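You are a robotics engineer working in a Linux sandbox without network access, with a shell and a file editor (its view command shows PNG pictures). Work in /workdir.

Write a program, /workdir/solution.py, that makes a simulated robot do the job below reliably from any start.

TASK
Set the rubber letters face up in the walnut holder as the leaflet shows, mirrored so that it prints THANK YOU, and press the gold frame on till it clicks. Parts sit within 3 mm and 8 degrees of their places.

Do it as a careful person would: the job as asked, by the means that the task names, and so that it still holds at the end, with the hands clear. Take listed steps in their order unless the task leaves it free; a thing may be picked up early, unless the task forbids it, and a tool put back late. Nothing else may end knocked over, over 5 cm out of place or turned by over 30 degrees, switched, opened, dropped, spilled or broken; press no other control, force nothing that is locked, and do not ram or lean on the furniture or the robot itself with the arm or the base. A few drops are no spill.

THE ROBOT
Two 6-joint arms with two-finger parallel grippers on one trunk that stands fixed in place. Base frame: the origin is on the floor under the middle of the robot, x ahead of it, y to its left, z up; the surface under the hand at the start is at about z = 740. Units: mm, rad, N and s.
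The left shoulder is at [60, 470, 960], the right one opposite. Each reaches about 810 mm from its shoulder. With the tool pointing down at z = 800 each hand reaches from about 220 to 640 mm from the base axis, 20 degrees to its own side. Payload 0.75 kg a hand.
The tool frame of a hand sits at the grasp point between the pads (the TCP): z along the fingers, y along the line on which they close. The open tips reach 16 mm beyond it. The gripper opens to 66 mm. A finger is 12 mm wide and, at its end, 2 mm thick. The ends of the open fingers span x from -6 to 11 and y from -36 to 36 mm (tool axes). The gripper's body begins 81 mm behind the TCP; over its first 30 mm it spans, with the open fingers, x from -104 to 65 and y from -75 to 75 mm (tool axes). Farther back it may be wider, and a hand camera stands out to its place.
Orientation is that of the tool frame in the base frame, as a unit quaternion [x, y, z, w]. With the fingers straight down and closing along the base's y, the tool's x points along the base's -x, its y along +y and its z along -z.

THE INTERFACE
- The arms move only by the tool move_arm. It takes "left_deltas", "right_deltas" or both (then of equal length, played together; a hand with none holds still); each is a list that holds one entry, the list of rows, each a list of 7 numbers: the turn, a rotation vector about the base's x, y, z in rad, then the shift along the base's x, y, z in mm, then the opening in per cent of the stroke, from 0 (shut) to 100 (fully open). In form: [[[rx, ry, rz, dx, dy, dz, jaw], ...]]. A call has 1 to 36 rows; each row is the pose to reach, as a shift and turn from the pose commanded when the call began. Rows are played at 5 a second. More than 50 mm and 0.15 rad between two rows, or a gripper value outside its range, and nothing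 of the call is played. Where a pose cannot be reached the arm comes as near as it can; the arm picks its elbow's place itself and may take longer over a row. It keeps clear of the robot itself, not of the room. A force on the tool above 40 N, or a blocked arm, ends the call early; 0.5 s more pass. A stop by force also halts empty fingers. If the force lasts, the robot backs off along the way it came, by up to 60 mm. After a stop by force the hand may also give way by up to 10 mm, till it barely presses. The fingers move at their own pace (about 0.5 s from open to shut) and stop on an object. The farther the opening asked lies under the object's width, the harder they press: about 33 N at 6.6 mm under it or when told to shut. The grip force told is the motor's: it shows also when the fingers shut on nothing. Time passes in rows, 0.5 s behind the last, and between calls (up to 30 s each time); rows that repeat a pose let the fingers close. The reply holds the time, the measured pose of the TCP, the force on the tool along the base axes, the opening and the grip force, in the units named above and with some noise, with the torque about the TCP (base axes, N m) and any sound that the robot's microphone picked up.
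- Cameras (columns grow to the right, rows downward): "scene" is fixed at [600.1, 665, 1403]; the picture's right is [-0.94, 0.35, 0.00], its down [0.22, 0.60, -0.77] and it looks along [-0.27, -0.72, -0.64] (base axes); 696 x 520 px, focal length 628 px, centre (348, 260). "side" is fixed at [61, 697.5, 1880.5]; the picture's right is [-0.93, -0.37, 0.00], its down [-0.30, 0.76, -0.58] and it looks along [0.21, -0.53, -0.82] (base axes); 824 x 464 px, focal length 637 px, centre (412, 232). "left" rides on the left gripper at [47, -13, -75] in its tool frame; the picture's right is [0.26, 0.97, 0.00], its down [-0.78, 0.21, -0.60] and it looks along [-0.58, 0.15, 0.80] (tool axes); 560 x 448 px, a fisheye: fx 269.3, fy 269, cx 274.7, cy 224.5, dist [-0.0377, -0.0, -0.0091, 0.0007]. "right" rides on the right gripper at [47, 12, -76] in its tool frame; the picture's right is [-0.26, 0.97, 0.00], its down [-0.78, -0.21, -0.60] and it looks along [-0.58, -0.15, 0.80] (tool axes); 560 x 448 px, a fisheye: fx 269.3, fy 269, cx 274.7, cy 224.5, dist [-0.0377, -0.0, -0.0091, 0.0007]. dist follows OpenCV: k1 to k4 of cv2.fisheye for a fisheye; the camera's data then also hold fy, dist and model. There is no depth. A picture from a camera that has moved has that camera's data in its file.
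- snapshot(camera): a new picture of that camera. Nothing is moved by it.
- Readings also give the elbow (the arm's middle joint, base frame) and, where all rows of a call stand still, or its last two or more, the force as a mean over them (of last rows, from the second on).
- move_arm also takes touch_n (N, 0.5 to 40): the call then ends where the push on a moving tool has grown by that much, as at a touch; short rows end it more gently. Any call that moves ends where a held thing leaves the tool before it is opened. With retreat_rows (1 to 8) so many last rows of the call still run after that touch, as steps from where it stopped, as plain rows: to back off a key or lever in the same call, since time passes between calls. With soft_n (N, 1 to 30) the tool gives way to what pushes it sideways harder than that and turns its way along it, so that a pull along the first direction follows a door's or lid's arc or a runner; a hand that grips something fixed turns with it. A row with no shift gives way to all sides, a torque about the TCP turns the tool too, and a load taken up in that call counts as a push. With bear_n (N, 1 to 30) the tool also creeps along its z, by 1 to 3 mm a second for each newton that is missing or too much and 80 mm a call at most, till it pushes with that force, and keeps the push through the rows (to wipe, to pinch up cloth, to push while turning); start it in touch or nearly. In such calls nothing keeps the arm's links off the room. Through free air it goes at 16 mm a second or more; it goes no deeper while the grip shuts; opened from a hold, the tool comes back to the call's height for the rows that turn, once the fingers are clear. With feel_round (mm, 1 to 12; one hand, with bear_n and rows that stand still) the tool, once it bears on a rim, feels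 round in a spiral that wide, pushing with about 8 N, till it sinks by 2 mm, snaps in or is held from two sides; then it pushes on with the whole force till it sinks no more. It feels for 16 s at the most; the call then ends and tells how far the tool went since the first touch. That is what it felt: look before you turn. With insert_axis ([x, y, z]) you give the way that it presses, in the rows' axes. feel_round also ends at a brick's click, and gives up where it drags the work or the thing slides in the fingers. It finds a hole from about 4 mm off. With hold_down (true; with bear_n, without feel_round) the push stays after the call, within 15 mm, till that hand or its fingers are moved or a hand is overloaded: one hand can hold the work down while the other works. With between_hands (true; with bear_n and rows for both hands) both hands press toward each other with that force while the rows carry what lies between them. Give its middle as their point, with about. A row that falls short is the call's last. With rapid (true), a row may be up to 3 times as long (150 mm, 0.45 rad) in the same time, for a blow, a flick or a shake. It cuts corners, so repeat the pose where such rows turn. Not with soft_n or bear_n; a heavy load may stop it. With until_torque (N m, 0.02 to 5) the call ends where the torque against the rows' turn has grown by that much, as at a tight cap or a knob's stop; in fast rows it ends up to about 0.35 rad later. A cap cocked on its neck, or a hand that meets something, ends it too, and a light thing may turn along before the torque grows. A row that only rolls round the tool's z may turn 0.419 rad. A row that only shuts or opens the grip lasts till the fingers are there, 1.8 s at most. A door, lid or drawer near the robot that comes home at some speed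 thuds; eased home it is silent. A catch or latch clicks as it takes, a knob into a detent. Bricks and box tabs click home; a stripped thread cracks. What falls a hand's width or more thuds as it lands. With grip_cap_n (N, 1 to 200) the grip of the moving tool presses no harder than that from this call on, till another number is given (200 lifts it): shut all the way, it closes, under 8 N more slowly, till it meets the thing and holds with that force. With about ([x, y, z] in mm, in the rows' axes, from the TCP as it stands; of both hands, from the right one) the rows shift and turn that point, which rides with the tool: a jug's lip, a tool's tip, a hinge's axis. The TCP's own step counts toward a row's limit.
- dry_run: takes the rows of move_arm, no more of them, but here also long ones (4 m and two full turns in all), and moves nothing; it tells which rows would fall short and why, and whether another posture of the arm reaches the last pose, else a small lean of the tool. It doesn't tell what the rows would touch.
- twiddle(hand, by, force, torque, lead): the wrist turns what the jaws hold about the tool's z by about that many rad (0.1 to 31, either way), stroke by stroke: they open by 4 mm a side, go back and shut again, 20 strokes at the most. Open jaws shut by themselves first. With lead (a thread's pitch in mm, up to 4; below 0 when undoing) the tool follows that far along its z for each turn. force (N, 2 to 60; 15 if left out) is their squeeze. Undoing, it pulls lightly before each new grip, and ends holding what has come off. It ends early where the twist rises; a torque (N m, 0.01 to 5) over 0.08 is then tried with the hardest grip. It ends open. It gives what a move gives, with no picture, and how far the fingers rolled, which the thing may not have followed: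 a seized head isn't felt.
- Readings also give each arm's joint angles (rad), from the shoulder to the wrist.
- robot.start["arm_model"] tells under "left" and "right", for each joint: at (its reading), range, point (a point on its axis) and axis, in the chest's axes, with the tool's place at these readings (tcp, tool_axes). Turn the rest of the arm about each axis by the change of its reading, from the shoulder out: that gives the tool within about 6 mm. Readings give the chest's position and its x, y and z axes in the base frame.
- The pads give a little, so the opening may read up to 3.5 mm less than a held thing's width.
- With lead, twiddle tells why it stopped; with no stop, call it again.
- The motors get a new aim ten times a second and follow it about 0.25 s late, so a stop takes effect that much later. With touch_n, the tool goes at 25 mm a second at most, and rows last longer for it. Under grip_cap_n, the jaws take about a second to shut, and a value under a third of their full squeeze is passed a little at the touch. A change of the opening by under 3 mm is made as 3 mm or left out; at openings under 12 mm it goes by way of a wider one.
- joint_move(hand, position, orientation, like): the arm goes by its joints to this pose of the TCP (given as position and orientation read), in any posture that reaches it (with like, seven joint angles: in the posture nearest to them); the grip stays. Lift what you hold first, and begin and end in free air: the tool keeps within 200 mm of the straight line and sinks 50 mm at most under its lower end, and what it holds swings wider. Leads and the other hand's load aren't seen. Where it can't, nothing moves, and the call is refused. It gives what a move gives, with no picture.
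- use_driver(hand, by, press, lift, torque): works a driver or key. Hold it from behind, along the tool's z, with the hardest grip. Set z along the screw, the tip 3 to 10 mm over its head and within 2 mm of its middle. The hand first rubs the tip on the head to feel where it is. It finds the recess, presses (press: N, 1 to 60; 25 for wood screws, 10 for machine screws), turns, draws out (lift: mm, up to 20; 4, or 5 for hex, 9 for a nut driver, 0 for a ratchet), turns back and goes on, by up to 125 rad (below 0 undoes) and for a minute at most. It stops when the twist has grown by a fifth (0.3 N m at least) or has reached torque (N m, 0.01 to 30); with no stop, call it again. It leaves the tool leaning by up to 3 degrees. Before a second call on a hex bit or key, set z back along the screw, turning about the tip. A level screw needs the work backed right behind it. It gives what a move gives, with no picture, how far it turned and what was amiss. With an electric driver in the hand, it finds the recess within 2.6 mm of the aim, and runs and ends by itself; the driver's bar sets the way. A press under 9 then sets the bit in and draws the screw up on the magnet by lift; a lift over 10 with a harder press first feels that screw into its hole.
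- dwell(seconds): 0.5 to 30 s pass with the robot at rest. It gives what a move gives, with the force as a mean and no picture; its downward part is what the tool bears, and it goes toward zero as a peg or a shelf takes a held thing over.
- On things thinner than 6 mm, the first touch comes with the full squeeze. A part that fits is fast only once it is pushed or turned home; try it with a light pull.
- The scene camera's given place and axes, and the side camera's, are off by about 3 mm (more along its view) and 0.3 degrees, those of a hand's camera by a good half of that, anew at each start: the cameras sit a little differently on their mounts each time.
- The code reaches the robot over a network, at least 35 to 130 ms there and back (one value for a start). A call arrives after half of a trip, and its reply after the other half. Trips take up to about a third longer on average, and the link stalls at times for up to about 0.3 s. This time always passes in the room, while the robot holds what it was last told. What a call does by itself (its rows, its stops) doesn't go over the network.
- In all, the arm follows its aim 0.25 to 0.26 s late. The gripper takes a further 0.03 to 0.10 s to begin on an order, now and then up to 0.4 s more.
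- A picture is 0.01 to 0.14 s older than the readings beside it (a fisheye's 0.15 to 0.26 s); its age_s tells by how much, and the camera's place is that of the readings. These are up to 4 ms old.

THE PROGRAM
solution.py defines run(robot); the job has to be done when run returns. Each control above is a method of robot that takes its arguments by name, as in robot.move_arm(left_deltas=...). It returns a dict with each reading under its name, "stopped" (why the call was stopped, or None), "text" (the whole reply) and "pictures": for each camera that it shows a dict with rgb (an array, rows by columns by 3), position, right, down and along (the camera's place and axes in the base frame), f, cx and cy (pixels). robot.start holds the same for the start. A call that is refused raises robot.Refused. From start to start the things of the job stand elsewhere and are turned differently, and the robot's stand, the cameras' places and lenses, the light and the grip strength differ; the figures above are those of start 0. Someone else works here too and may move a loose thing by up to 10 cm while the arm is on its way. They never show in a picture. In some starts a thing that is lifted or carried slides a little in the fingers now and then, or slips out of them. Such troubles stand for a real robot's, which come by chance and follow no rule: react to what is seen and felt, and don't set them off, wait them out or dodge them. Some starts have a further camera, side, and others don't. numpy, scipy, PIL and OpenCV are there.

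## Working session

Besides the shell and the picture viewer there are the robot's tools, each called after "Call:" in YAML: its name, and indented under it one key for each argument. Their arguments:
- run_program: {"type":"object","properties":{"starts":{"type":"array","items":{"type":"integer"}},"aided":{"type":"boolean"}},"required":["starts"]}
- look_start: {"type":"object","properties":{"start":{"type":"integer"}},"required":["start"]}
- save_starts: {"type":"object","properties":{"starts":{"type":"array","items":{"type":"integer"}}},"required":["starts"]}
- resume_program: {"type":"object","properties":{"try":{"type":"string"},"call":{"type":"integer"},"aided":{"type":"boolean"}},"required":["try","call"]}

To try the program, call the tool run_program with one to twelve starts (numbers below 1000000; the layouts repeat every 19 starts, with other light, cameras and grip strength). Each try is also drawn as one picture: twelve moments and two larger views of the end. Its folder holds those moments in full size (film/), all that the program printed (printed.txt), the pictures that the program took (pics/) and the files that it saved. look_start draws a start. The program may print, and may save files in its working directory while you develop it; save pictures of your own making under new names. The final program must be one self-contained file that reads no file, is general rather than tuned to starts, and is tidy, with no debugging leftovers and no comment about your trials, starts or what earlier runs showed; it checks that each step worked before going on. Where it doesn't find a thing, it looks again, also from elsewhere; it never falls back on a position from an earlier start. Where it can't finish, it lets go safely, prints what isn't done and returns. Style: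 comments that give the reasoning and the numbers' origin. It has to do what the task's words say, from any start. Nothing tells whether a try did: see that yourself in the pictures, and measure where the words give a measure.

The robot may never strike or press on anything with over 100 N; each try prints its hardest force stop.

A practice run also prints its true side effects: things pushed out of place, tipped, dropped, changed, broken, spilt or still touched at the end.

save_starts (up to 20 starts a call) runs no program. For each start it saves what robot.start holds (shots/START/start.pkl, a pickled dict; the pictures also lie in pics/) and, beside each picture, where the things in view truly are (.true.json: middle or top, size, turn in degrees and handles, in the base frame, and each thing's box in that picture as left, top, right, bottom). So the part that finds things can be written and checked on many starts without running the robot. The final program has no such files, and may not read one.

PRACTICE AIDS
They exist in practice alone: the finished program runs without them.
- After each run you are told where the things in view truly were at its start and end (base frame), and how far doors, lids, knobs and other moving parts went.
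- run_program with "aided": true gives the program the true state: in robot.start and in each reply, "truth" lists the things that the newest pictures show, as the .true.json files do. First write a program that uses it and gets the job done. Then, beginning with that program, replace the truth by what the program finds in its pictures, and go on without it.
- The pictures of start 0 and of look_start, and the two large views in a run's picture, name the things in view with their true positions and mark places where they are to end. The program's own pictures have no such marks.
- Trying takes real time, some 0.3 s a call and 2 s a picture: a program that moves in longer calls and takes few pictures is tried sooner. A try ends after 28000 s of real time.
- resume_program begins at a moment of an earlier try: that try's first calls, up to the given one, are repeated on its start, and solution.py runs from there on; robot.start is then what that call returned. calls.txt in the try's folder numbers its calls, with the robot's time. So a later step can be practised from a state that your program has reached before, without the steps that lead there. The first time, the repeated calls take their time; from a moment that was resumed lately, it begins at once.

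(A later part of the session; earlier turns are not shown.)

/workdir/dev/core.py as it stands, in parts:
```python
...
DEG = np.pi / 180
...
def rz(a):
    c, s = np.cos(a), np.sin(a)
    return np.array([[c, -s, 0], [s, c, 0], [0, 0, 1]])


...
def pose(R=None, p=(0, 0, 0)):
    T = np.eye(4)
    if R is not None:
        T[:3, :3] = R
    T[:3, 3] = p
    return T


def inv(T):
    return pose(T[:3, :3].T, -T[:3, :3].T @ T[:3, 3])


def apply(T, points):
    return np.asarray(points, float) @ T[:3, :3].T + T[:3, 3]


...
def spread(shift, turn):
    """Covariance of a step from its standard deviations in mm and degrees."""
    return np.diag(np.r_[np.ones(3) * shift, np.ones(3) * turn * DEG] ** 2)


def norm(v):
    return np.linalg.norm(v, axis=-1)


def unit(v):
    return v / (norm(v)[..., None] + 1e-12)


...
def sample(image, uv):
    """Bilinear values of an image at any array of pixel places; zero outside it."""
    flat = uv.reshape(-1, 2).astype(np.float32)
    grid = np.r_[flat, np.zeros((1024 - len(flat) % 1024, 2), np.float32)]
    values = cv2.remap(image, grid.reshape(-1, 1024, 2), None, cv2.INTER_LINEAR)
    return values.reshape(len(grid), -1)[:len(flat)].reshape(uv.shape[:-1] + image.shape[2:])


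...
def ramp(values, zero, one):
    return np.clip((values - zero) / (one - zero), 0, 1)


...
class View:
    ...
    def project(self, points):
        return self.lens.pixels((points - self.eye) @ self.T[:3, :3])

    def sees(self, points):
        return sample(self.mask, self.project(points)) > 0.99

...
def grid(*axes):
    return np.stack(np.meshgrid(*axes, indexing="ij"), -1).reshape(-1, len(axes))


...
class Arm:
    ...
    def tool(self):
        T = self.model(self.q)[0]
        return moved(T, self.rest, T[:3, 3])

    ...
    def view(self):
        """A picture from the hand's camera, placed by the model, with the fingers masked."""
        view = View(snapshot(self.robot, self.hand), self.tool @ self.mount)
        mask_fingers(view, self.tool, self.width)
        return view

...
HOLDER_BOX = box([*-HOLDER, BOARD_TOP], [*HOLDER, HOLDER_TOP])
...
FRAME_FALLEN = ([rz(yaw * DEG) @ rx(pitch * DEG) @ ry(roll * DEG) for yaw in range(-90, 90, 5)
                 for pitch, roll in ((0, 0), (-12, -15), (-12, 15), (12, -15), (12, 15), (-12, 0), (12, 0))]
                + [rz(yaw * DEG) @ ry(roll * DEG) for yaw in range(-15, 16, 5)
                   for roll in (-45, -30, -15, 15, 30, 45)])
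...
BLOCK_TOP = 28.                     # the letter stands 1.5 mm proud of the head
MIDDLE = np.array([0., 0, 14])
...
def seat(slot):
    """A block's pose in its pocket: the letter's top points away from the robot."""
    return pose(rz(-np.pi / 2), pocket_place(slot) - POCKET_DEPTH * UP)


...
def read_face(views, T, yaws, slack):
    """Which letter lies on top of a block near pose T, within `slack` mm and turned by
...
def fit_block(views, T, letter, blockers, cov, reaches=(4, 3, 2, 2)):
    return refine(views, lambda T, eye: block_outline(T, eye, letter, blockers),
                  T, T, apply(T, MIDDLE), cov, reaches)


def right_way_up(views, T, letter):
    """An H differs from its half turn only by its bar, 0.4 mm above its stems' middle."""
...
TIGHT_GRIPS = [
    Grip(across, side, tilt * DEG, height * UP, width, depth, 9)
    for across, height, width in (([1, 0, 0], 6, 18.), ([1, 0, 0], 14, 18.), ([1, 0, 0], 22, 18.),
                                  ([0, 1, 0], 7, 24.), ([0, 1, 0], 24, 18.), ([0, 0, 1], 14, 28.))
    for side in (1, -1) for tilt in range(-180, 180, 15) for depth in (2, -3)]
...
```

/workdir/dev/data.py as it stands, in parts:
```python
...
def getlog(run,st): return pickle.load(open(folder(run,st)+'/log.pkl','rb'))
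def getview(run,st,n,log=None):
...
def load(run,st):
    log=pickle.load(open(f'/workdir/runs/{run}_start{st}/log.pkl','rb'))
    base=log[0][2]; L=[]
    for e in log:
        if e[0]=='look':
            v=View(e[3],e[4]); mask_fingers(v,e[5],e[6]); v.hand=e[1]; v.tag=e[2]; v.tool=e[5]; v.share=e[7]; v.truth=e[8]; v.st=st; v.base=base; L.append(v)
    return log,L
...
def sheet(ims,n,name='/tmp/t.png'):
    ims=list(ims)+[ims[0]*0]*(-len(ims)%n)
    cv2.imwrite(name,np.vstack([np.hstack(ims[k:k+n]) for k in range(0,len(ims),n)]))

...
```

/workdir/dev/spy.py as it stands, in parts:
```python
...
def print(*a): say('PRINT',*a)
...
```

Call:
run_program:
  starts: [10,13,12,16,0,2,4,6,9,29,32,33]
  aided: true

```text
start 10: the program ran to its end; ended at 732 s after 361 calls; force stops 0; side effects: none; picture: runs/017_start10/film.png
truly, at the start (base frame, mm): letter t block middle [318.0, 209.0, 764.0], turned -78.0 degrees; letter h block middle [493.0, -303.0, 749.0], turned -125.0 degrees; letter a block middle [405.0, -190.0, 764.0], turned -75.0 degrees; letter n block middle [371.0, 182.0, 764.0], turned -131.0 degrees; letter k block middle [348.0, -143.0, 764.0], turned 15.0 degrees; maple leaf block middle [435.0, 176.0, 764.0], turned 102.0 degrees; letter y block middle [373.0, 130.0, 764.0], turned 33.0 degrees; letter o block middle [303.0, -267.0, 764.0], turned 31.0 degrees; letter u block middle [277.0, 176.0, 749.0], turned -6.0 degrees; gold retaining frame middle [505.0, -15.0, 757.0], turned -90.0 degrees; walnut stamp holder middle [420.0, -15.0, 765.0], turned -90.0 degrees; letter stamp board middle [420.0, -15.0, 749.0], turned -90.0 degrees; leaflet middle [690.0, 0.0, 873.0], turned -87.0 degrees; leaf-stamped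 t-shirt middle [448.0, -456.0, 770.0], its own corners (two of the hem, then the upper outer ends) [[467.0, -408.0, 742.0], [462.0, -473.0, 741.0], [465.0, -540.0, 741.0], [409.0, -394.0, 741.0]], the middle of its top edge [437.0, -509.0, 767.0], 21% lying open
truly, at the end (base frame, mm): letter t block middle [421.0, -106.0, 782.0], turned -90.0 degrees; letter h block middle [420.0, -83.0, 782.0], turned -90.0 degrees; letter a block middle [420.0, -61.0, 782.0], turned -90.0 degrees; letter n block middle [420.0, -37.0, 782.0], turned 90.0 degrees; letter k block middle [420.0, -14.0, 782.0], turned -90.0 degrees; maple leaf block middle [420.0, 9.0, 782.0], turned -90.0 degrees; letter y block middle [420.0, 32.0, 782.0], turned -90.0 degrees; letter o block middle [420.0, 55.0, 782.0], turned -90.0 degrees; letter u block middle [420.0, 77.0, 782.0], turned -90.0 degrees; gold retaining frame middle [420.0, -14.0, 780.0], turned -90.0 degrees; leaf-stamped t-shirt middle [448.0, -456.0, 770.0], its own corners (two of the hem, then the upper outer ends) [[467.0, -408.0, 742.0], [462.0, -473.0, 741.0], [465.0, -540.0, 741.0], [409.0, -394.0, 741.0]], the middle of its top edge [437.0, -509.0, 767.0], 21% lying open; walnut stamp holder middle [420.0, -14.0, 765.0], turned -90.0 degrees

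start 13: the program ran to its end; ended at 519 s after 287 calls; force stops 0; side effects: none; picture: runs/017_start13/film.png
truly, at the start (base frame, mm): letter t block middle [267.0, 127.0, 752.0], turned -93.0 degrees; letter h block middle [351.0, -144.0, 764.0], turned -54.0 degrees; letter a block middle [533.0, -234.0, 764.0], turned -153.0 degrees; letter n block middle [512.0, 173.0, 764.0], turned -52.0 degrees; letter k block middle [445.0, -248.0, 764.0], turned -3.0 degrees; maple leaf block middle [441.0, 186.0, 764.0], turned 122.0 degrees; letter y block middle [338.0, 68.0, 764.0], turned -155.0 degrees; letter o block middle [422.0, -159.0, 764.0], turned 45.0 degrees; letter u block middle [439.0, 249.0, 764.0], turned 116.0 degrees; gold retaining frame middle [505.0, -15.0, 757.0], turned -90.0 degrees; walnut stamp holder middle [420.0, -15.0, 765.0], turned -90.0 degrees; letter stamp board middle [420.0, -15.0, 749.0], turned -90.0 degrees; leaflet middle [671.0, 26.0, 873.0], turned -93.0 degrees; leaf-stamped t-shirt middle [448.0, -456.0, 770.0], its own corners (two of the hem, then the upper outer ends) [[467.0, -408.0, 742.0], [462.0, -473.0, 741.0], [465.0, -540.0, 741.0], [409.0, -394.0, 741.0]], the middle of its top edge [437.0, -509.0, 767.0], 21% lying open
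truly, at the end (base frame, mm): letter t block middle [420.0, -107.0, 782.0], turned -90.0 degrees; letter h block middle [420.0, -84.0, 782.0], turned -90.0 degrees; letter a block middle [419.0, -61.0, 782.0], turned -90.0 degrees; letter n block middle [419.0, -38.0, 782.0], turned -90.0 degrees; letter k block middle [419.0, -15.0, 782.0], turned -90.0 degrees; maple leaf block middle [419.0, 8.0, 782.0], turned -90.0 degrees; letter y block middle [419.0, 31.0, 782.0], turned -90.0 degrees; letter o block middle [420.0, 54.0, 782.0], turned -91.0 degrees; letter u block middle [420.0, 77.0, 782.0], turned -91.0 degrees; gold retaining frame middle [420.0, -15.0, 780.0], turned -90.0 degrees; leaf-stamped t-shirt middle [448.0, -456.0, 770.0], its own corners (two of the hem, then the upper outer ends) [[467.0, -408.0, 742.0], [462.0, -473.0, 741.0], [465.0, -540.0, 741.0], [409.0, -394.0, 741.0]], the middle of its top edge [437.0, -509.0, 767.0], 21% lying open

start 12: the program ran to its end; ended at 468 s after 261 calls; force stops 0; side effects: none; picture: runs/017_start12/film.png
truly, at the start (base frame, mm): letter t block middle [535.0, 139.0, 764.0], turned 72.0 degrees; letter h block middle [404.0, -310.0, 764.0], turned 95.0 degrees; letter a block middle [400.0, -259.0, 764.0], turned 83.0 degrees; letter n block middle [330.0, -55.0, 764.0], turned -55.0 degrees; letter k block middle [306.0, -223.0, 764.0], turned -130.0 degrees; maple leaf block middle [308.0, 105.0, 764.0], turned 176.0 degrees; letter y block middle [424.0, 74.0, 764.0], turned -147.0 degrees; letter o block middle [453.0, -252.0, 764.0], turned -58.0 degrees; letter u block middle [308.0, 187.0, 764.0], turned 61.0 degrees; gold retaining frame middle [505.0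, -65.0, 757.0], turned -90.0 degrees; walnut stamp holder middle [420.0, -65.0, 765.0], turned -90.0 degrees; letter stamp board middle [420.0, -65.0, 749.0], turned -90.0 degrees; leaflet middle [660.0, -137.0, 873.0], turned -88.0 degrees; leaf-stamped t-shirt middle [448.0, -506.0, 770.0], its own corners (two of the hem, then the upper outer ends) [[467.0, -458.0, 742.0], [462.0, -523.0, 741.0], [465.0, -590.0, 741.0], [409.0, -444.0, 741.0]], the middle of its top edge [437.0, -559.0, 767.0], 21% lying open
truly, at the end (base frame, mm): letter t block middle [420.0, -156.0, 782.0], turned -90.0 degrees; letter h block middle [420.0, -134.0, 782.0], turned -90.0 degrees; letter a block middle [420.0, -111.0, 782.0], turned -90.0 degrees; letter n block middle [420.0, -88.0, 782.0], turned 90.0 degrees; letter k block middle [420.0, -65.0, 782.0], turned -90.0 degrees; maple leaf block middle [420.0, -42.0, 782.0], turned -90.0 degrees; letter y block middle [420.0, -19.0, 782.0], turned -90.0 degrees; letter o block middle [420.0, 4.0, 782.0], turned -90.0 degrees; letter u block middle [420.0, 27.0, 782.0], turned -90.0 degrees; gold retaining frame middle [420.0, -65.0, 780.0], turned -90.0 degrees; leaf-stamped t-shirt middle [448.0, -506.0, 770.0], its own corners (two of the hem, then the upper outer ends) [[467.0, -458.0, 742.0], [462.0, -523.0, 741.0], [465.0, -590.0, 741.0], [409.0, -444.0, 741.0]], the middle of its top edge [437.0, -559.0, 767.0], 21% lying open; walnut stamp holder middle [420.0, -65.0, 765.0], turned -90.0 degrees; letter stamp board middle [420.0, -65.0, 749.0], turned -90.0 degrees

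start 16: the program ran to its end; ended at 709 s after 355 calls; force stops 0; side effects: none; picture: runs/017_start16/film.png
truly, at the start (base frame, mm): letter t block middle [439.0, 287.0, 749.0], turned 87.0 degrees; letter h block middle [552.0, -314.0, 749.0], turned 128.0 degrees; letter a block middle [324.0, -137.0, 749.0], turned 113.0 degrees; letter n block middle [366.0, 116.0, 764.0], turned 57.0 degrees; letter k block middle [579.0, -155.0, 764.0], turned -129.0 degrees; maple leaf block middle [512.0, 193.0, 764.0], turned 54.0 degrees; letter y block middle [410.0, -24.0, 764.0], turned 89.0 degrees; letter o block middle [389.0, -173.0, 764.0], turned -165.0 degrees; letter u block middle [353.0, 73.0, 764.0], turned -4.0 degrees; gold retaining frame middle [560.0, 14.0, 757.0], turned 84.0 degrees; walnut stamp holder middle [470.0, -15.0, 765.0], turned -90.0 degrees; letter stamp board middle [470.0, -15.0, 749.0], turned -90.0 degrees; leaflet middle [717.0, 60.0, 873.0], turned -92.0 degrees
truly, at the end (base frame, mm): letter t block middle [472.0, -107.0, 782.0], turned -89.0 degrees; letter h block middle [471.0, -84.0, 782.0], turned 90.0 degrees; letter a block middle [471.0, -61.0, 782.0], turned -89.0 degrees; letter n block middle [471.0, -38.0, 782.0], turned 90.0 degrees; letter k block middle [471.0, -15.0, 782.0], turned -90.0 degrees; maple leaf block middle [470.0, 9.0, 782.0], turned -90.0 degrees; letter y block middle [470.0, 32.0, 782.0], turned -90.0 degrees; letter o block middle [470.0, 54.0, 782.0], turned 90.0 degrees; letter u block middle [470.0, 77.0, 782.0], turned -90.0 degrees; gold retaining frame middle [471.0, -14.0, 780.0], turned 90.0 degrees; leaf-stamped t-shirt middle [498.0, -456.0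, 770.0], its own corners (two of the hem, then the upper outer ends) [[517.0, -408.0, 742.0], [512.0, -473.0, 741.0], [515.0, -540.0, 741.0], [459.0, -394.0, 741.0]], the middle of its top edge [487.0, -509.0, 767.0], 21% lying open

start 0: the program ran to its end; ended at 1034 s after 460 calls; force stops 0; side effects: none; picture: runs/017_start0/film.png
truly, at the start (base frame, mm): letter t block middle [561.0, 209.0, 749.0], turned -174.0 degrees; letter h block middle [457.0, -151.0, 764.0], turned -112.0 degrees; letter a block middle [268.0, -237.0, 749.0], turned -151.0 degrees; letter n block middle [303.0, 148.0, 764.0], turned -114.0 degrees; letter k block middle [380.0, -219.0, 764.0], turned -53.0 degrees; maple leaf block middle [308.0, 304.0, 764.0], turned 88.0 degrees; letter y block middle [361.0, 82.0, 764.0], turned -126.0 degrees; letter o block middle [380.0, -179.0, 764.0], turned 87.0 degrees; letter u block middle [492.0, 214.0, 764.0], turned 97.0 degrees; gold retaining frame middle [505.0, 35.0, 757.0], turned -90.0 degrees; walnut stamp holder middle [420.0, 35.0, 765.0], turned -90.0 degrees; letter stamp board middle [420.0, 35.0, 749.0], turned -90.0 degrees; leaf-stamped t-shirt middle [448.0, -406.0, 770.0], its own corners (two of the hem, then the upper outer ends) [[467.0, -358.0, 742.0], [462.0, -423.0, 741.0], [465.0, -490.0, 741.0], [409.0, -344.0, 741.0]], the middle of its top edge [437.0, -459.0, 767.0], 21% lying open
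truly, at the end (base frame, mm): letter t block middle [420.0, -58.0, 782.0], turned -90.0 degrees; letter h block middle [420.0, -35.0, 782.0], turned -90.0 degrees; letter a block middle [420.0, -12.0, 782.0], turned -90.0 degrees; letter n block middle [420.0, 11.0, 782.0], turned 90.0 degrees; letter k block middle [420.0, 34.0, 782.0], turned -90.0 degrees; maple leaf block middle [420.0, 57.0, 782.0], turned -90.0 degrees; letter y block middle [420.0, 80.0, 782.0], turned -90.0 degrees; letter o block middle [420.0, 103.0, 782.0], turned -90.0 degrees; letter u block middle [421.0, 126.0, 782.0], turned -90.0 degrees; gold retaining frame middle [420.0, 34.0, 780.0], turned -90.0 degrees; leaf-stamped t-shirt middle [448.0, -406.0, 770.0], its own corners (two of the hem, then the upper outer ends) [[467.0, -358.0, 742.0], [462.0, -423.0, 741.0], [465.0, -490.0, 741.0], [409.0, -344.0, 741.0]], the middle of its top edge [437.0, -459.0, 767.0], 21% lying open; folded yellow t-shirt middle [410.0, -711.0, 750.0], turned -91.0 degrees; walnut stamp holder middle [420.0, 34.0, 765.0], turned -90.0 degrees; letter stamp board middle [420.0, 35.0, 749.0], turned -90.0 degrees
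truly, parts that move: door lever turns from 0 (shut) to 40 (open) degrees: -0 at the start, -0 to -0 on the way, -0 at the end

start 2: the program ran to its end; ended at 601 s after 311 calls; force stops 0; side effects: none; picture: runs/017_start2/film.png
truly, at the start (base frame, mm): letter t block middle [287.0, 121.0, 759.0], turned 120.0 degrees; letter h block middle [467.0, -343.0, 764.0], turned -114.0 degrees; letter a block middle [427.0, -363.0, 764.0], turned 26.0 degrees; letter n block middle [478.0, 25.0, 764.0], turned 91.0 degrees; letter k block middle [452.0, -285.0, 764.0], turned -154.0 degrees; maple leaf block middle [328.0, -206.0, 764.0], turned 50.0 degrees; letter y block middle [401.0, 64.0, 764.0], turned 75.0 degrees; letter o block middle [278.0, -277.0, 749.0], turned 110.0 degrees; letter u block middle [357.0, 112.0, 764.0], turned 70.0 degrees; gold retaining frame middle [505.0, -115.0, 757.0], turned -90.0 degrees; walnut stamp holder middle [420.0, -115.0, 765.0], turned -90.0 degrees; letter stamp board middle [420.0, -115.0, 749.0], turned -90.0 degrees; leaflet middle [669.0, -90.0, 873.0], turned -93.0 degrees
truly, at the end (base frame, mm): letter t block middle [420.0, -206.0, 782.0], turned -90.0 degrees; letter h block middle [420.0, -183.0, 782.0], turned -90.0 degrees; letter a block middle [420.0, -160.0, 782.0], turned -90.0 degrees; letter n block middle [420.0, -137.0, 782.0], turned -90.0 degrees; letter k block middle [420.0, -115.0, 782.0], turned -90.0 degrees; maple leaf block middle [420.0, -91.0, 782.0], turned -90.0 degrees; letter y block middle [420.0, -68.0, 782.0], turned -90.0 degrees; letter o block middle [420.0, -46.0, 782.0], turned -90.0 degrees; letter u block middle [420.0, -23.0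, 782.0], turned -90.0 degrees; gold retaining frame middle [420.0, -114.0, 780.0], turned -90.0 degrees; leaf-stamped t-shirt middle [448.0, -556.0, 770.0], its own corners (two of the hem, then the upper outer ends) [[467.0, -508.0, 742.0], [462.0, -573.0, 741.0], [465.0, -640.0, 741.0], [409.0, -494.0, 741.0]], the middle of its top edge [437.0, -609.0, 767.0], 21% lying open; walnut stamp holder middle [420.0, -114.0, 765.0], turned -90.0 degrees; letter stamp board middle [420.0, -115.0, 749.0], turned -90.0 degrees

start 4: the program ran to its end; ended at 607 s after 324 calls; force stops 0; side effects: none; picture: runs/017_start4/film.png
truly, at the start (base frame, mm): letter t block middle [307.0, 117.0, 764.0], turned 6.0 degrees; letter h block middle [302.0, -304.0, 764.0], turned -46.0 degrees; letter a block middle [427.0, -232.0, 764.0], turned -34.0 degrees; letter n block middle [309.0, 232.0, 749.0], turned -50.0 degrees; letter k block middle [398.0, -319.0, 764.0], turned 110.0 degrees; maple leaf block middle [490.0, 94.0, 764.0], turned -30.0 degrees; letter y block middle [400.0, 98.0, 764.0], turned -103.0 degrees; letter o block middle [327.0, -199.0, 764.0], turned -54.0 degrees; letter u block middle [401.0, 202.0, 764.0], turned 152.0 degrees; gold retaining frame middle [505.0, -65.0, 757.0], turned -90.0 degrees; walnut stamp holder middle [420.0, -65.0, 765.0], turned -90.0 degrees; letter stamp board middle [420.0, -65.0, 749.0], turned -90.0 degrees; leaflet middle [662.0, -134.0, 873.0], turned -92.0 degrees; leaf-stamped t-shirt middle [448.0, -506.0, 770.0], its own corners (two of the hem, then the upper outer ends) [[467.0, -458.0, 742.0], [462.0, -523.0, 741.0], [465.0, -590.0, 741.0], [409.0, -444.0, 741.0]], the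 middle of its top edge [437.0, -559.0, 767.0], 21% lying open
truly, at the end (base frame, mm): letter t block middle [420.0, -156.0, 782.0], turned -90.0 degrees; letter h block middle [420.0, -134.0, 782.0], turned -90.0 degrees; letter a block middle [420.0, -111.0, 782.0], turned -90.0 degrees; letter n block middle [420.0, -87.0, 782.0], turned 90.0 degrees; letter k block middle [420.0, -65.0, 782.0], turned -90.0 degrees; maple leaf block middle [420.0, -42.0, 782.0], turned -90.0 degrees; letter y block middle [420.0, -18.0, 782.0], turned -90.0 degrees; letter o block middle [420.0, 5.0, 782.0], turned -90.0 degrees; letter u block middle [420.0, 27.0, 782.0], turned -90.0 degrees; gold retaining frame middle [420.0, -64.0, 780.0], turned -90.0 degrees; leaf-stamped t-shirt middle [448.0, -506.0, 770.0], its own corners (two of the hem, then the upper outer ends) [[467.0, -458.0, 742.0], [462.0, -523.0, 741.0], [465.0, -590.0, 741.0], [409.0, -444.0, 741.0]], the middle of its top edge [437.0, -559.0, 767.0], 21% lying open; walnut stamp holder middle [420.0, -64.0, 765.0], turned -90.0 degrees; letter stamp board middle [420.0, -65.0, 749.0], turned -90.0 degrees

start 6: the program ran to its end; ended at 625 s after 318 calls; force stops 0; side effects: none; picture: runs/017_start6/film.png
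truly, at the start (base frame, mm): letter t block middle [502.0, 301.0, 764.0], turned 166.0 degrees; letter h block middle [314.0, -188.0, 764.0], turned -113.0 degrees; letter a block middle [469.0, -134.0, 764.0], turned 158.0 degrees; letter n block middle [346.0, 8.0, 764.0], turned 74.0 degrees; letter k block middle [318.0, -281.0, 754.0], turned 180.0 degrees; maple leaf block middle [326.0, 298.0, 764.0], turned 61.0 degrees; letter y block middle [351.0, 81.0, 764.0], turned -18.0 degrees; letter o block middle [415.0, -232.0, 764.0], turned -136.0 degrees; letter u block middle [530.0, 257.0, 764.0], turned 7.0 degrees; gold retaining frame middle [505.0, 35.0, 757.0], turned -90.0 degrees; walnut stamp holder middle [420.0, 35.0, 765.0], turned -90.0 degrees; letter stamp board middle [420.0, 35.0, 749.0], turned -90.0 degrees; leaflet middle [685.0, -26.0, 873.0], turned -92.0 degrees; leaf-stamped t-shirt middle [448.0, -406.0, 770.0], its own corners (two of the hem, then the upper outer ends) [[467.0, -358.0, 742.0], [462.0, -423.0, 741.0], [465.0, -490.0, 741.0], [409.0, -344.0, 741.0]], the middle of its top edge [437.0, -459.0, 767.0], 21% lying open
truly, at the end (base frame, mm): letter t block middle [420.0, -57.0, 782.0], turned -90.0 degrees; letter h block middle [420.0, -34.0, 782.0], turned -90.0 degrees; letter a block middle [420.0, -11.0, 782.0], turned -90.0 degrees; letter n block middle [420.0, 12.0, 782.0], turned -90.0 degrees; letter k block middle [420.0, 35.0, 782.0], turned -90.0 degrees; maple leaf block middle [420.0, 58.0, 782.0], turned -90.0 degrees; letter y block middle [420.0, 81.0, 782.0], turned -90.0 degrees; letter o block middle [420.0, 104.0, 782.0], turned 89.0 degrees; letter u block middle [421.0, 127.0, 782.0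], turned -90.0 degrees; gold retaining frame middle [420.0, 35.0, 780.0], turned -90.0 degrees; leaf-stamped t-shirt middle [448.0, -406.0, 770.0], its own corners (two of the hem, then the upper outer ends) [[467.0, -358.0, 742.0], [462.0, -423.0, 741.0], [465.0, -490.0, 741.0], [409.0, -344.0, 741.0]], the middle of its top edge [437.0, -459.0, 767.0], 21% lying open; folded yellow t-shirt middle [410.0, -711.0, 750.0], turned -91.0 degrees; walnut stamp holder middle [420.0, 35.0, 765.0], turned -90.0 degrees

start 9: the program ran to its end; ended at 510 s after 296 calls; force stops 0; side effects: none; picture: runs/017_start9/film.png
truly, at the start (base frame, mm): letter t block middle [460.0, 126.0, 764.0], turned 38.0 degrees; letter h block middle [428.0, -274.0, 764.0], turned -78.0 degrees; letter a block middle [306.0, -271.0, 764.0], turned -105.0 degrees; letter n block middle [385.0, 233.0, 752.0], turned -13.0 degrees; letter k block middle [327.0, -202.0, 764.0], turned 149.0 degrees; maple leaf block middle [348.0, -123.0, 764.0], turned 23.0 degrees; letter y block middle [337.0, -33.0, 764.0], turned 65.0 degrees; letter o block middle [526.0, -269.0, 764.0], turned -84.0 degrees; letter u block middle [321.0, 113.0, 764.0], turned -126.0 degrees; gold retaining frame middle [505.0, -65.0, 757.0], turned -90.0 degrees; walnut stamp holder middle [420.0, -65.0, 765.0], turned -90.0 degrees; letter stamp board middle [420.0, -65.0, 749.0], turned -90.0 degrees; leaflet middle [686.0, -141.0, 873.0], turned -84.0 degrees
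truly, at the end (base frame, mm): letter t block middle [420.0, -156.0, 782.0], turned -90.0 degrees; letter h block middle [420.0, -133.0, 782.0], turned -90.0 degrees; letter a block middle [420.0, -110.0, 782.0], turned -90.0 degrees; letter n block middle [420.0, -88.0, 782.0], turned 90.0 degrees; letter k block middle [420.0, -64.0, 782.0], turned -90.0 degrees; maple leaf block middle [420.0, -41.0, 782.0], turned -89.0 degrees; letter y block middle [420.0, -19.0, 782.0], turned -90.0 degrees; letter o block middle [420.0, 4.0, 782.0], turned -90.0 degrees; letter u block middle [420.0, 27.0, 782.0], turned -90.0 degrees; gold retaining frame middle [420.0, -64.0, 780.0], turned -90.0 degrees; leaf-stamped t-shirt middle [448.0, -506.0, 770.0], its own corners (two of the hem, then the upper outer ends) [[467.0, -458.0, 742.0], [462.0, -523.0, 741.0], [465.0, -590.0, 741.0], [409.0, -444.0, 741.0]], the middle of its top edge [437.0, -559.0, 767.0], 21% lying open; walnut stamp holder middle [420.0, -64.0, 765.0], turned -90.0 degrees; letter stamp board middle [420.0, -65.0, 749.0], turned -90.0 degrees

start 29: the program ran to its end; ended at 1019 s after 477 calls; force stops 0; side effects: none; picture: runs/017_start29/film.png
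truly, at the start (base frame, mm): letter t block middle [318.0, 209.0, 764.0], turned -78.0 degrees; letter h block middle [493.0, -303.0, 749.0], turned -125.0 degrees; letter a block middle [405.0, -190.0, 764.0], turned -75.0 degrees; letter n block middle [371.0, 182.0, 764.0], turned -131.0 degrees; letter k block middle [348.0, -143.0, 764.0], turned 15.0 degrees; maple leaf block middle [435.0, 176.0, 764.0], turned 102.0 degrees; letter y block middle [373.0, 130.0, 764.0], turned 33.0 degrees; letter o block middle [303.0, -267.0, 764.0], turned 31.0 degrees; letter u block middle [277.0, 176.0, 749.0], turned -6.0 degrees; gold retaining frame middle [505.0, -15.0, 757.0], turned -90.0 degrees; walnut stamp holder middle [420.0, -15.0, 765.0], turned -90.0 degrees; letter stamp board middle [420.0, -15.0, 749.0], turned -90.0 degrees; leaflet middle [690.0, 0.0, 873.0], turned -87.0 degrees; leaf-stamped t-shirt middle [448.0, -456.0, 770.0], its own corners (two of the hem, then the upper outer ends) [[467.0, -408.0, 742.0], [462.0, -473.0, 741.0], [465.0, -540.0, 741.0], [409.0, -394.0, 741.0]], the middle of its top edge [437.0, -509.0, 767.0], 21% lying open
truly, at the end (base frame, mm): letter t block middle [420.0, -106.0, 782.0], turned -90.0 degrees; letter h block middle [420.0, -83.0, 782.0], turned -90.0 degrees; letter a block middle [420.0, -60.0, 782.0], turned -90.0 degrees; letter n block middle [420.0, -37.0, 782.0], turned -90.0 degrees; letter k block middle [420.0, -14.0, 782.0], turned -90.0 degrees; maple leaf block middle [420.0, 9.0, 782.0], turned -90.0 degrees; letter y block middle [420.0, 32.0, 782.0], turned -90.0 degrees; letter o block middle [420.0, 55.0, 782.0], turned -90.0 degrees; letter u block middle [419.0, 78.0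, 782.0], turned -90.0 degrees; gold retaining frame middle [420.0, -14.0, 780.0], turned -90.0 degrees; leaf-stamped t-shirt middle [448.0, -456.0, 770.0], its own corners (two of the hem, then the upper outer ends) [[467.0, -408.0, 742.0], [462.0, -473.0, 741.0], [465.0, -540.0, 741.0], [409.0, -394.0, 741.0]], the middle of its top edge [437.0, -509.0, 767.0], 21% lying open
truly, parts that move: door lever turns from 0 (shut) to 40 (open) degrees: -0 at the start, -0 to -0 on the way, -0 at the end

start 32: the program ran to its end; ended at 558 s after 298 calls; force stops 0; side effects: none; picture: runs/017_start32/film.png
truly, at the start (base frame, mm): letter t block middle [267.0, 127.0, 752.0], turned -93.0 degrees; letter h block middle [351.0, -144.0, 764.0], turned -54.0 degrees; letter a block middle [533.0, -234.0, 764.0], turned -153.0 degrees; letter n block middle [512.0, 173.0, 764.0], turned -52.0 degrees; letter k block middle [445.0, -248.0, 764.0], turned -3.0 degrees; maple leaf block middle [441.0, 186.0, 764.0], turned 122.0 degrees; letter y block middle [338.0, 68.0, 764.0], turned -155.0 degrees; letter o block middle [422.0, -159.0, 764.0], turned 45.0 degrees; letter u block middle [439.0, 249.0, 764.0], turned 116.0 degrees; gold retaining frame middle [505.0, -15.0, 757.0], turned -90.0 degrees; walnut stamp holder middle [420.0, -15.0, 765.0], turned -90.0 degrees; letter stamp board middle [420.0, -15.0, 749.0], turned -90.0 degrees; leaflet middle [671.0, 26.0, 873.0], turned -93.0 degrees; leaf-stamped t-shirt middle [448.0, -456.0, 770.0], its own corners (two of the hem, then the upper outer ends) [[467.0, -408.0, 742.0], [462.0, -473.0, 741.0], [465.0, -540.0, 741.0], [409.0, -394.0, 741.0]], the middle of its top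 edge [437.0, -509.0, 767.0], 21% lying open
truly, at the end (base frame, mm): letter t block middle [421.0, -106.0, 782.0], turned -90.0 degrees; letter h block middle [421.0, -83.0, 782.0], turned -90.0 degrees; letter a block middle [421.0, -60.0, 782.0], turned -90.0 degrees; letter n block middle [421.0, -37.0, 782.0], turned -90.0 degrees; letter k block middle [421.0, -14.0, 782.0], turned -90.0 degrees; maple leaf block middle [421.0, 9.0, 782.0], turned -90.0 degrees; letter y block middle [421.0, 32.0, 782.0], turned -90.0 degrees; letter o block middle [420.0, 55.0, 782.0], turned -90.0 degrees; letter u block middle [420.0, 77.0, 782.0], turned -90.0 degrees; gold retaining frame middle [420.0, -14.0, 780.0], turned -90.0 degrees; leaf-stamped t-shirt middle [448.0, -456.0, 770.0], its own corners (two of the hem, then the upper outer ends) [[467.0, -408.0, 742.0], [462.0, -473.0, 741.0], [465.0, -540.0, 741.0], [409.0, -394.0, 741.0]], the middle of its top edge [437.0, -509.0, 767.0], 21% lying open

start 33: the program ran to its end; ended at 769 s after 358 calls; force stops 0; side effects: none; picture: runs/017_start33/film.png
truly, at the start (base frame, mm): letter t block middle [556.0, 263.0, 749.0], turned 27.0 degrees; letter h block middle [368.0, -203.0, 764.0], turned 88.0 degrees; letter a block middle [515.0, -179.0, 764.0], turned 70.0 degrees; letter n block middle [552.0, 308.0, 754.0], turned -156.0 degrees; letter k block middle [302.0, -259.0, 749.0], turned -125.0 degrees; maple leaf block middle [316.0, 301.0, 764.0], turned -141.0 degrees; letter y block middle [357.0, 157.0, 764.0], turned 10.0 degrees; letter o block middle [413.0, -202.0, 764.0], turned 66.0 degrees; letter u block middle [304.0, 157.0, 764.0], turned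 7.0 degrees; gold retaining frame middle [505.0, 35.0, 757.0], turned -90.0 degrees; walnut stamp holder middle [420.0, 35.0, 765.0], turned -90.0 degrees; letter stamp board middle [420.0, 35.0, 749.0], turned -90.0 degrees; leaf-stamped t-shirt middle [448.0, -406.0, 770.0], its own corners (two of the hem, then the upper outer ends) [[467.0, -358.0, 742.0], [462.0, -423.0, 741.0], [465.0, -490.0, 741.0], [409.0, -344.0, 741.0]], the middle of its top edge [437.0, -459.0, 767.0], 21% lying open; leaflet middle [697.0, 34.0, 873.0], turned -89.0 degrees
truly, at the end (base frame, mm): letter t block middle [420.0, -57.0, 782.0], turned -90.0 degrees; letter h block middle [420.0, -34.0, 782.0], turned -90.0 degrees; letter a block middle [420.0, -10.0, 782.0], turned -90.0 degrees; letter n block middle [420.0, 13.0, 782.0], turned -90.0 degrees; letter k block middle [420.0, 35.0, 782.0], turned -90.0 degrees; maple leaf block middle [420.0, 58.0, 782.0], turned -90.0 degrees; letter y block middle [420.0, 81.0, 782.0], turned -91.0 degrees; letter o block middle [420.0, 104.0, 782.0], turned -91.0 degrees; letter u block middle [420.0, 127.0, 782.0], turned -91.0 degrees; gold retaining frame middle [420.0, 35.0, 780.0], turned -90.0 degrees; leaf-stamped t-shirt middle [448.0, -406.0, 770.0], its own corners (two of the hem, then the upper outer ends) [[467.0, -358.0, 742.0], [462.0, -423.0, 741.0], [465.0, -490.0, 741.0], [409.0, -344.0, 741.0]], the middle of its top edge [437.0, -459.0, 767.0], 21% lying open; folded yellow t-shirt middle [410.0, -711.0, 750.0], turned -91.0 degrees; walnut stamp holder middle [420.0, 35.0, 765.0], turned -90.0 degrees; letter stamp board middle [420.0, 35.0, 749.0], turned -90.0 degrees
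```

```bash
cd /workdir/dev
for s in 10 13 12 16 0 2 4 6 9 29 32 33; do echo "== $s $(grep -c 'frame h' ../runs/017_start$s/out.txt) $(grep -E 'push' ../runs/017_start$s/out.txt | wc -l) NP$(grep -c 'NOT PL' ../runs/017_start$s/out.txt) $(tail -1 ../runs/017_start$s/out.txt)"; grep -E "PRINT (Look|Not|While)|feed False|STOPPED|Error" ../runs/017_start$s/out.txt | cut -c1-120; done; grep -E "plan|lying" ../runs/017_start16/out.txt | cut -c1-150 | tail -22
```

```text
== 10 4 2 NP2 361 END cpu 98
== 13 2 2 NP0 287 END cpu 51
== 12 2 1 NP0 261 END cpu 55
== 16 2 2 NP0 355 END cpu 96
== 0 2 2 NP0 460 END cpu 153
126 PRINT Looking again: a block is not where it was.
327 PRINT Looking again: a block is nowhere to be seen.
== 2 4 2 NP1 311 END cpu 83
== 4 4 2 NP1 324 END cpu 79
102 PRINT Looking again: a block is not where it was.
== 6 4 1 NP1 318 END cpu 73
== 9 4 1 NP0 296 END cpu 39
== 29 2 1 NP2 477 END cpu 124
201 PRINT Looking again: a block is not where it was.
332 PRINT Looking again: the fingers do not get hold of a part.
== 32 4 1 NP0 298 END cpu 68
== 33 4 1 NP1 358 END cpu 107
29      lying [21, 10, 16] [-145. -127.   11.] 1.22 None [-147. -123.    9.] z[-0.94, 0.34, 0.01] yaw-150
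29      lying [16, 14, 27] [-34. 302.  11.] 1.06 None [-32. 303.   9.] z[0.13, 0.99, -0.01] yaw-67
29      lying [27, 29, 25] [  80. -301.   11.] 1.27 None [  82. -300.    9.] z[0.03, -1.0, 0.02] yaw-76
29 plan N [-105.  131.   25.] z[0.0, 0.0, 1.0] yaw57 0s holds 60 -> right w18 tilts 24 24 cost 1.8 SEAT
51 plan K [ 110. -141.   25.] z[-0.0, -0.0, 1.0] yaw-129 0s holds 20 -> right w18 tilts 16 16 cost 0.8 SEAT
69 plan leaf [ 42. 209.  25.] z[0.01, 0.01, 1.0] yaw55 0s holds 46 -> left w18 tilts 15 16 cost 0.5 SEAT
89 plan Y [-60.  -9.  25.] z[-0.01, -0.0, 1.0] yaw90 1s holds 63 -> right w18 tilts 0 0 cost 0.7 [-92.  20.  24.] z[0.0, 0.0, 1.0] yaw-60
101 plan Y [-93.  20.  24.] z[0.01, -0.0, 1.0] yaw-59 0s holds 57 -> left w18 tilts 16 16 cost 0.7 SEAT
123 plan O [ -81. -158.   25.] z[-0.0, 0.0, 1.0] yaw14 0s holds 56 -> right w18 tilts 32 32 cost 2.5 SEAT
142 plan U [-117.   88.   24.] z[0.0, 0.0, 1.0] yaw-4 0s holds 61 -> left w18 tilts 8 8 cost 0.1 SEAT
170      lying [165, 167, 170] [-146.5 -122.7    8.8] 1.51 None [-146. -123.    9.] z[-0.95, 0.31, 0.0] yaw111
178      lying [173, 178, 176] [-31.6 303.    9.2] 1.23 None [-31. 304.   8.] z[0.16, 0.99, 0.02] yaw82
185      lying [183, 181, 185] [  82.3 -300.3    9. ] 1.33 None [  82. -300.    9.] z[0.04, -1.0, 0.01] yaw-37
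185 plan None [-146. -123.    9.] z[-0.95, 0.31, 0.0] yaw111 0s holds 20 -> right w18 tilts 42 39 cost 3.1 [-92.  20.  25.] z[0.16, 0.0, 0.99] yaw0
197 plan A [-95.  21.  24.] z[-0.01, 0.01, 1.0] yaw1 0s holds 79 -> right w18 tilts 1 0 cost 0.8 SEAT
223 plan None [-31. 304.   8.] z[0.16, 0.99, 0.02] yaw82 0s holds 22 -> left w18 tilts 41 39 cost 3.2 [-92.  20.  25.] z[0.16, 0.0, 0.99] yaw0
235 plan T [-92.  18.  24.] z[0.0, -0.0, 1.0] yaw0 0s holds 82 -> right w18 tilts 0 0 cost 0.1 SEAT
254 plan None [  82. -300.    9.] z[0.04, -1.0, 0.01] yaw-37 1s holds 11 -> right w24 tilts 8 9 cost 1.6 [-92.  20.  19.] z[-1.0, 0.0, 0.0] yaw180
272      lying [268, 270, 272] [-91.3  20.7  20.8] 1.39 None [-90.  20.  19.] z[-1.0, -0.02, -0.01] yaw164
278      lying [278, 274, 276] [-90.5  19.5  19.2] 1.22 None [-90.  19.  19.] z[-1.0, -0.03, 0.01] yaw-147
278 plan None [-90.  19.  19.] z[-1.0, -0.03, 0.01] yaw-147 0s holds 31 -> right w24 tilts 36 45 cost 2.7 [-92.  20.  25.] z[0.16, 0.0, 0.99] yaw0
291 plan H [-94.  21.  25.] z[0.02, 0.0, 1.0] yaw0 0s holds 79 -> right w18 tilts 1 0 cost 0.2 SEAT
```

```bash
cd /workdir/dev && cat > u9.py <<'E'
from data import *
import pickle
D=[]
for run,sts in (('017',(10,13,12,16,0,2,4,6,9,29,32,33)),('016',(1,3,5,7,8,11,14,15,17,18))):
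  for st in sts:
    log=getlog(run,st); k=0
    for e in log:
        if e[0]!='look' or not e[6] or 'letter h block' not in e[9]: continue
        t=e[9]['letter h block']; h=[x for n,x in e[9].items() if 'holder' in n][0]
        if t['tilt']>3 or t['centre'][2]>783: continue
        c=np.array(t['centre'])-[*h['centre'][:2],740]; eye=e[3][:3,3]
        if norm(eye-c)>190 or unit(eye-c)[2]<.6 or (e[11] is not None and abs(e[11][0,3])<30): continue
        if abs(c[2]-42)<2:
            k+=1
            if k>3: continue
        v=getview(run,st,e[1],log); T=pose(rz(t['yaw']*DEG),c-MIDDLE)
        if not v.sees(apply(T,grid([-9,9],[-9,9],[28]))).all(): continue
        m,l,T2=read_face([v],T,[0],3)
        if l!='H' or m<.8: continue
        T=fit_block([v],T2,'H',[HOLDER_BOX],spread([2,2,1],[1,1,6])).T
        xs=np.arange(-8,8.1,.25); patch=sample(v.rgb,v.project(apply(T,grid(xs,xs,[27.3]).reshape(65,65,3)))).mean(-1)
        D.append((run,st,e[1],apply(inv(T),v.eye)-[0,0,28],patch,right_way_up([v],T,'H') is T))
pickle.dump(D,open('h.pkl','wb')); print(len(D),[(d[0],d[1],d[2],d[3].round()) for d in D if not d[5]])
E
time python3 u9.py
```

```text
85 []
real	0m2.829s
user	0m2.594s
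sys	0m0.303s
```

```bash
cd /workdir/dev && cat > u10.py <<'E'
from data import *
log=getlog('017',16); ims=[]
def stat(view,T):
    ys, height = np.arange(-8, 8.1, 0.25), 0
    for sign, xs in ((1, [-1, 0, 1]), (-1, [-4.5, -4, -3.5, 3.5, 4, 4.5])):
        strip = apply(T, grid(xs, ys, [BLOCK_TOP - 0.7])).reshape(len(xs), -1, 3)
        grey = sample(view.rgb, view.project(strip)).mean((0, 2))
        dark = ramp(grey - grey.min(), 0.7 * np.ptp(grey) + 1e-6, 0.3 * np.ptp(grey))
        height += sign * (dark @ ys) / dark.sum()
    return height
for e in log:
    if e[0]=='look' and 286<=e[1]<=312:
        v=getview('017',16,e[1],log); t=e[9]['letter h block']; print(e[1],t['yaw'],t['tilt'],end=' ')
        if e[8] is not None: T=v.tool@v.G
        elif e[1]<300: T=pose(p=[-94,21,10])
        else: T=seat(1)
        m,l,T2=read_face([v],T,np.arange(-20,21,10)*DEG,4); T=fit_block([v],T2,'H',[HOLDER_BOX],spread([2,2,1],[1,1,6])).T
        print(l,'%.2f'%m,apply(inv(T),v.eye).round(),'%.2f'%stat(v,T))
        xs=np.arange(-12,12,.1); ims.append(sample(v.rgb,v.project(apply(T,grid(xs,xs,[27.3]).reshape(240,240,3))))[:,:,::-1].astype(np.uint8))
sheet(ims,6)
import pickle
D=pickle.load(open('h.pkl','rb')); ys=np.arange(-8,8.1,.25); S=[]
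for d in D:
    h=0
    for sign,xs in ((1,[28,32,36]),(-1,[14,16,18,46,48,50])):
        g=d[4][xs].mean(0); dark=ramp(g-g.min(),.7*np.ptp(g),.3*np.ptp(g)); h+=sign*(dark@ys)/dark.sum()
    S.append(np.r_[h,unit(d[3])])
S=np.array(S); print(np.percentile(S[:,0],[0,5,25,50,75,100]),np.linalg.lstsq(np.c_[S[:,1:3],np.ones(len(S))],S[:,0],rcond=None)[0])
E
python3 u10.py
```

```text
287 -180.0 11 N 0.49 [-95.   4.  26.] 0.02
291 -180.0 0 H 0.79 [-91.  14.  72.] 0.05
294 -180.0 0 H 0.95 [ 46. -13. 139.] -0.25
299 90.0 1 H 0.84 [ 45. -13. 109.] -0.37
301 90.0 0 H 0.82 [ 45. -12. 109.] -0.94
310 90.0 0 H 0.96 [ 45. -10. 139.] -0.16
312 90.0 0 H 0.97 [-30. -42. 184.] -0.21
[0.05 0.17 0.26 0.31 0.38 1.6 ] [ 0.14 -0.24  0.36]
```

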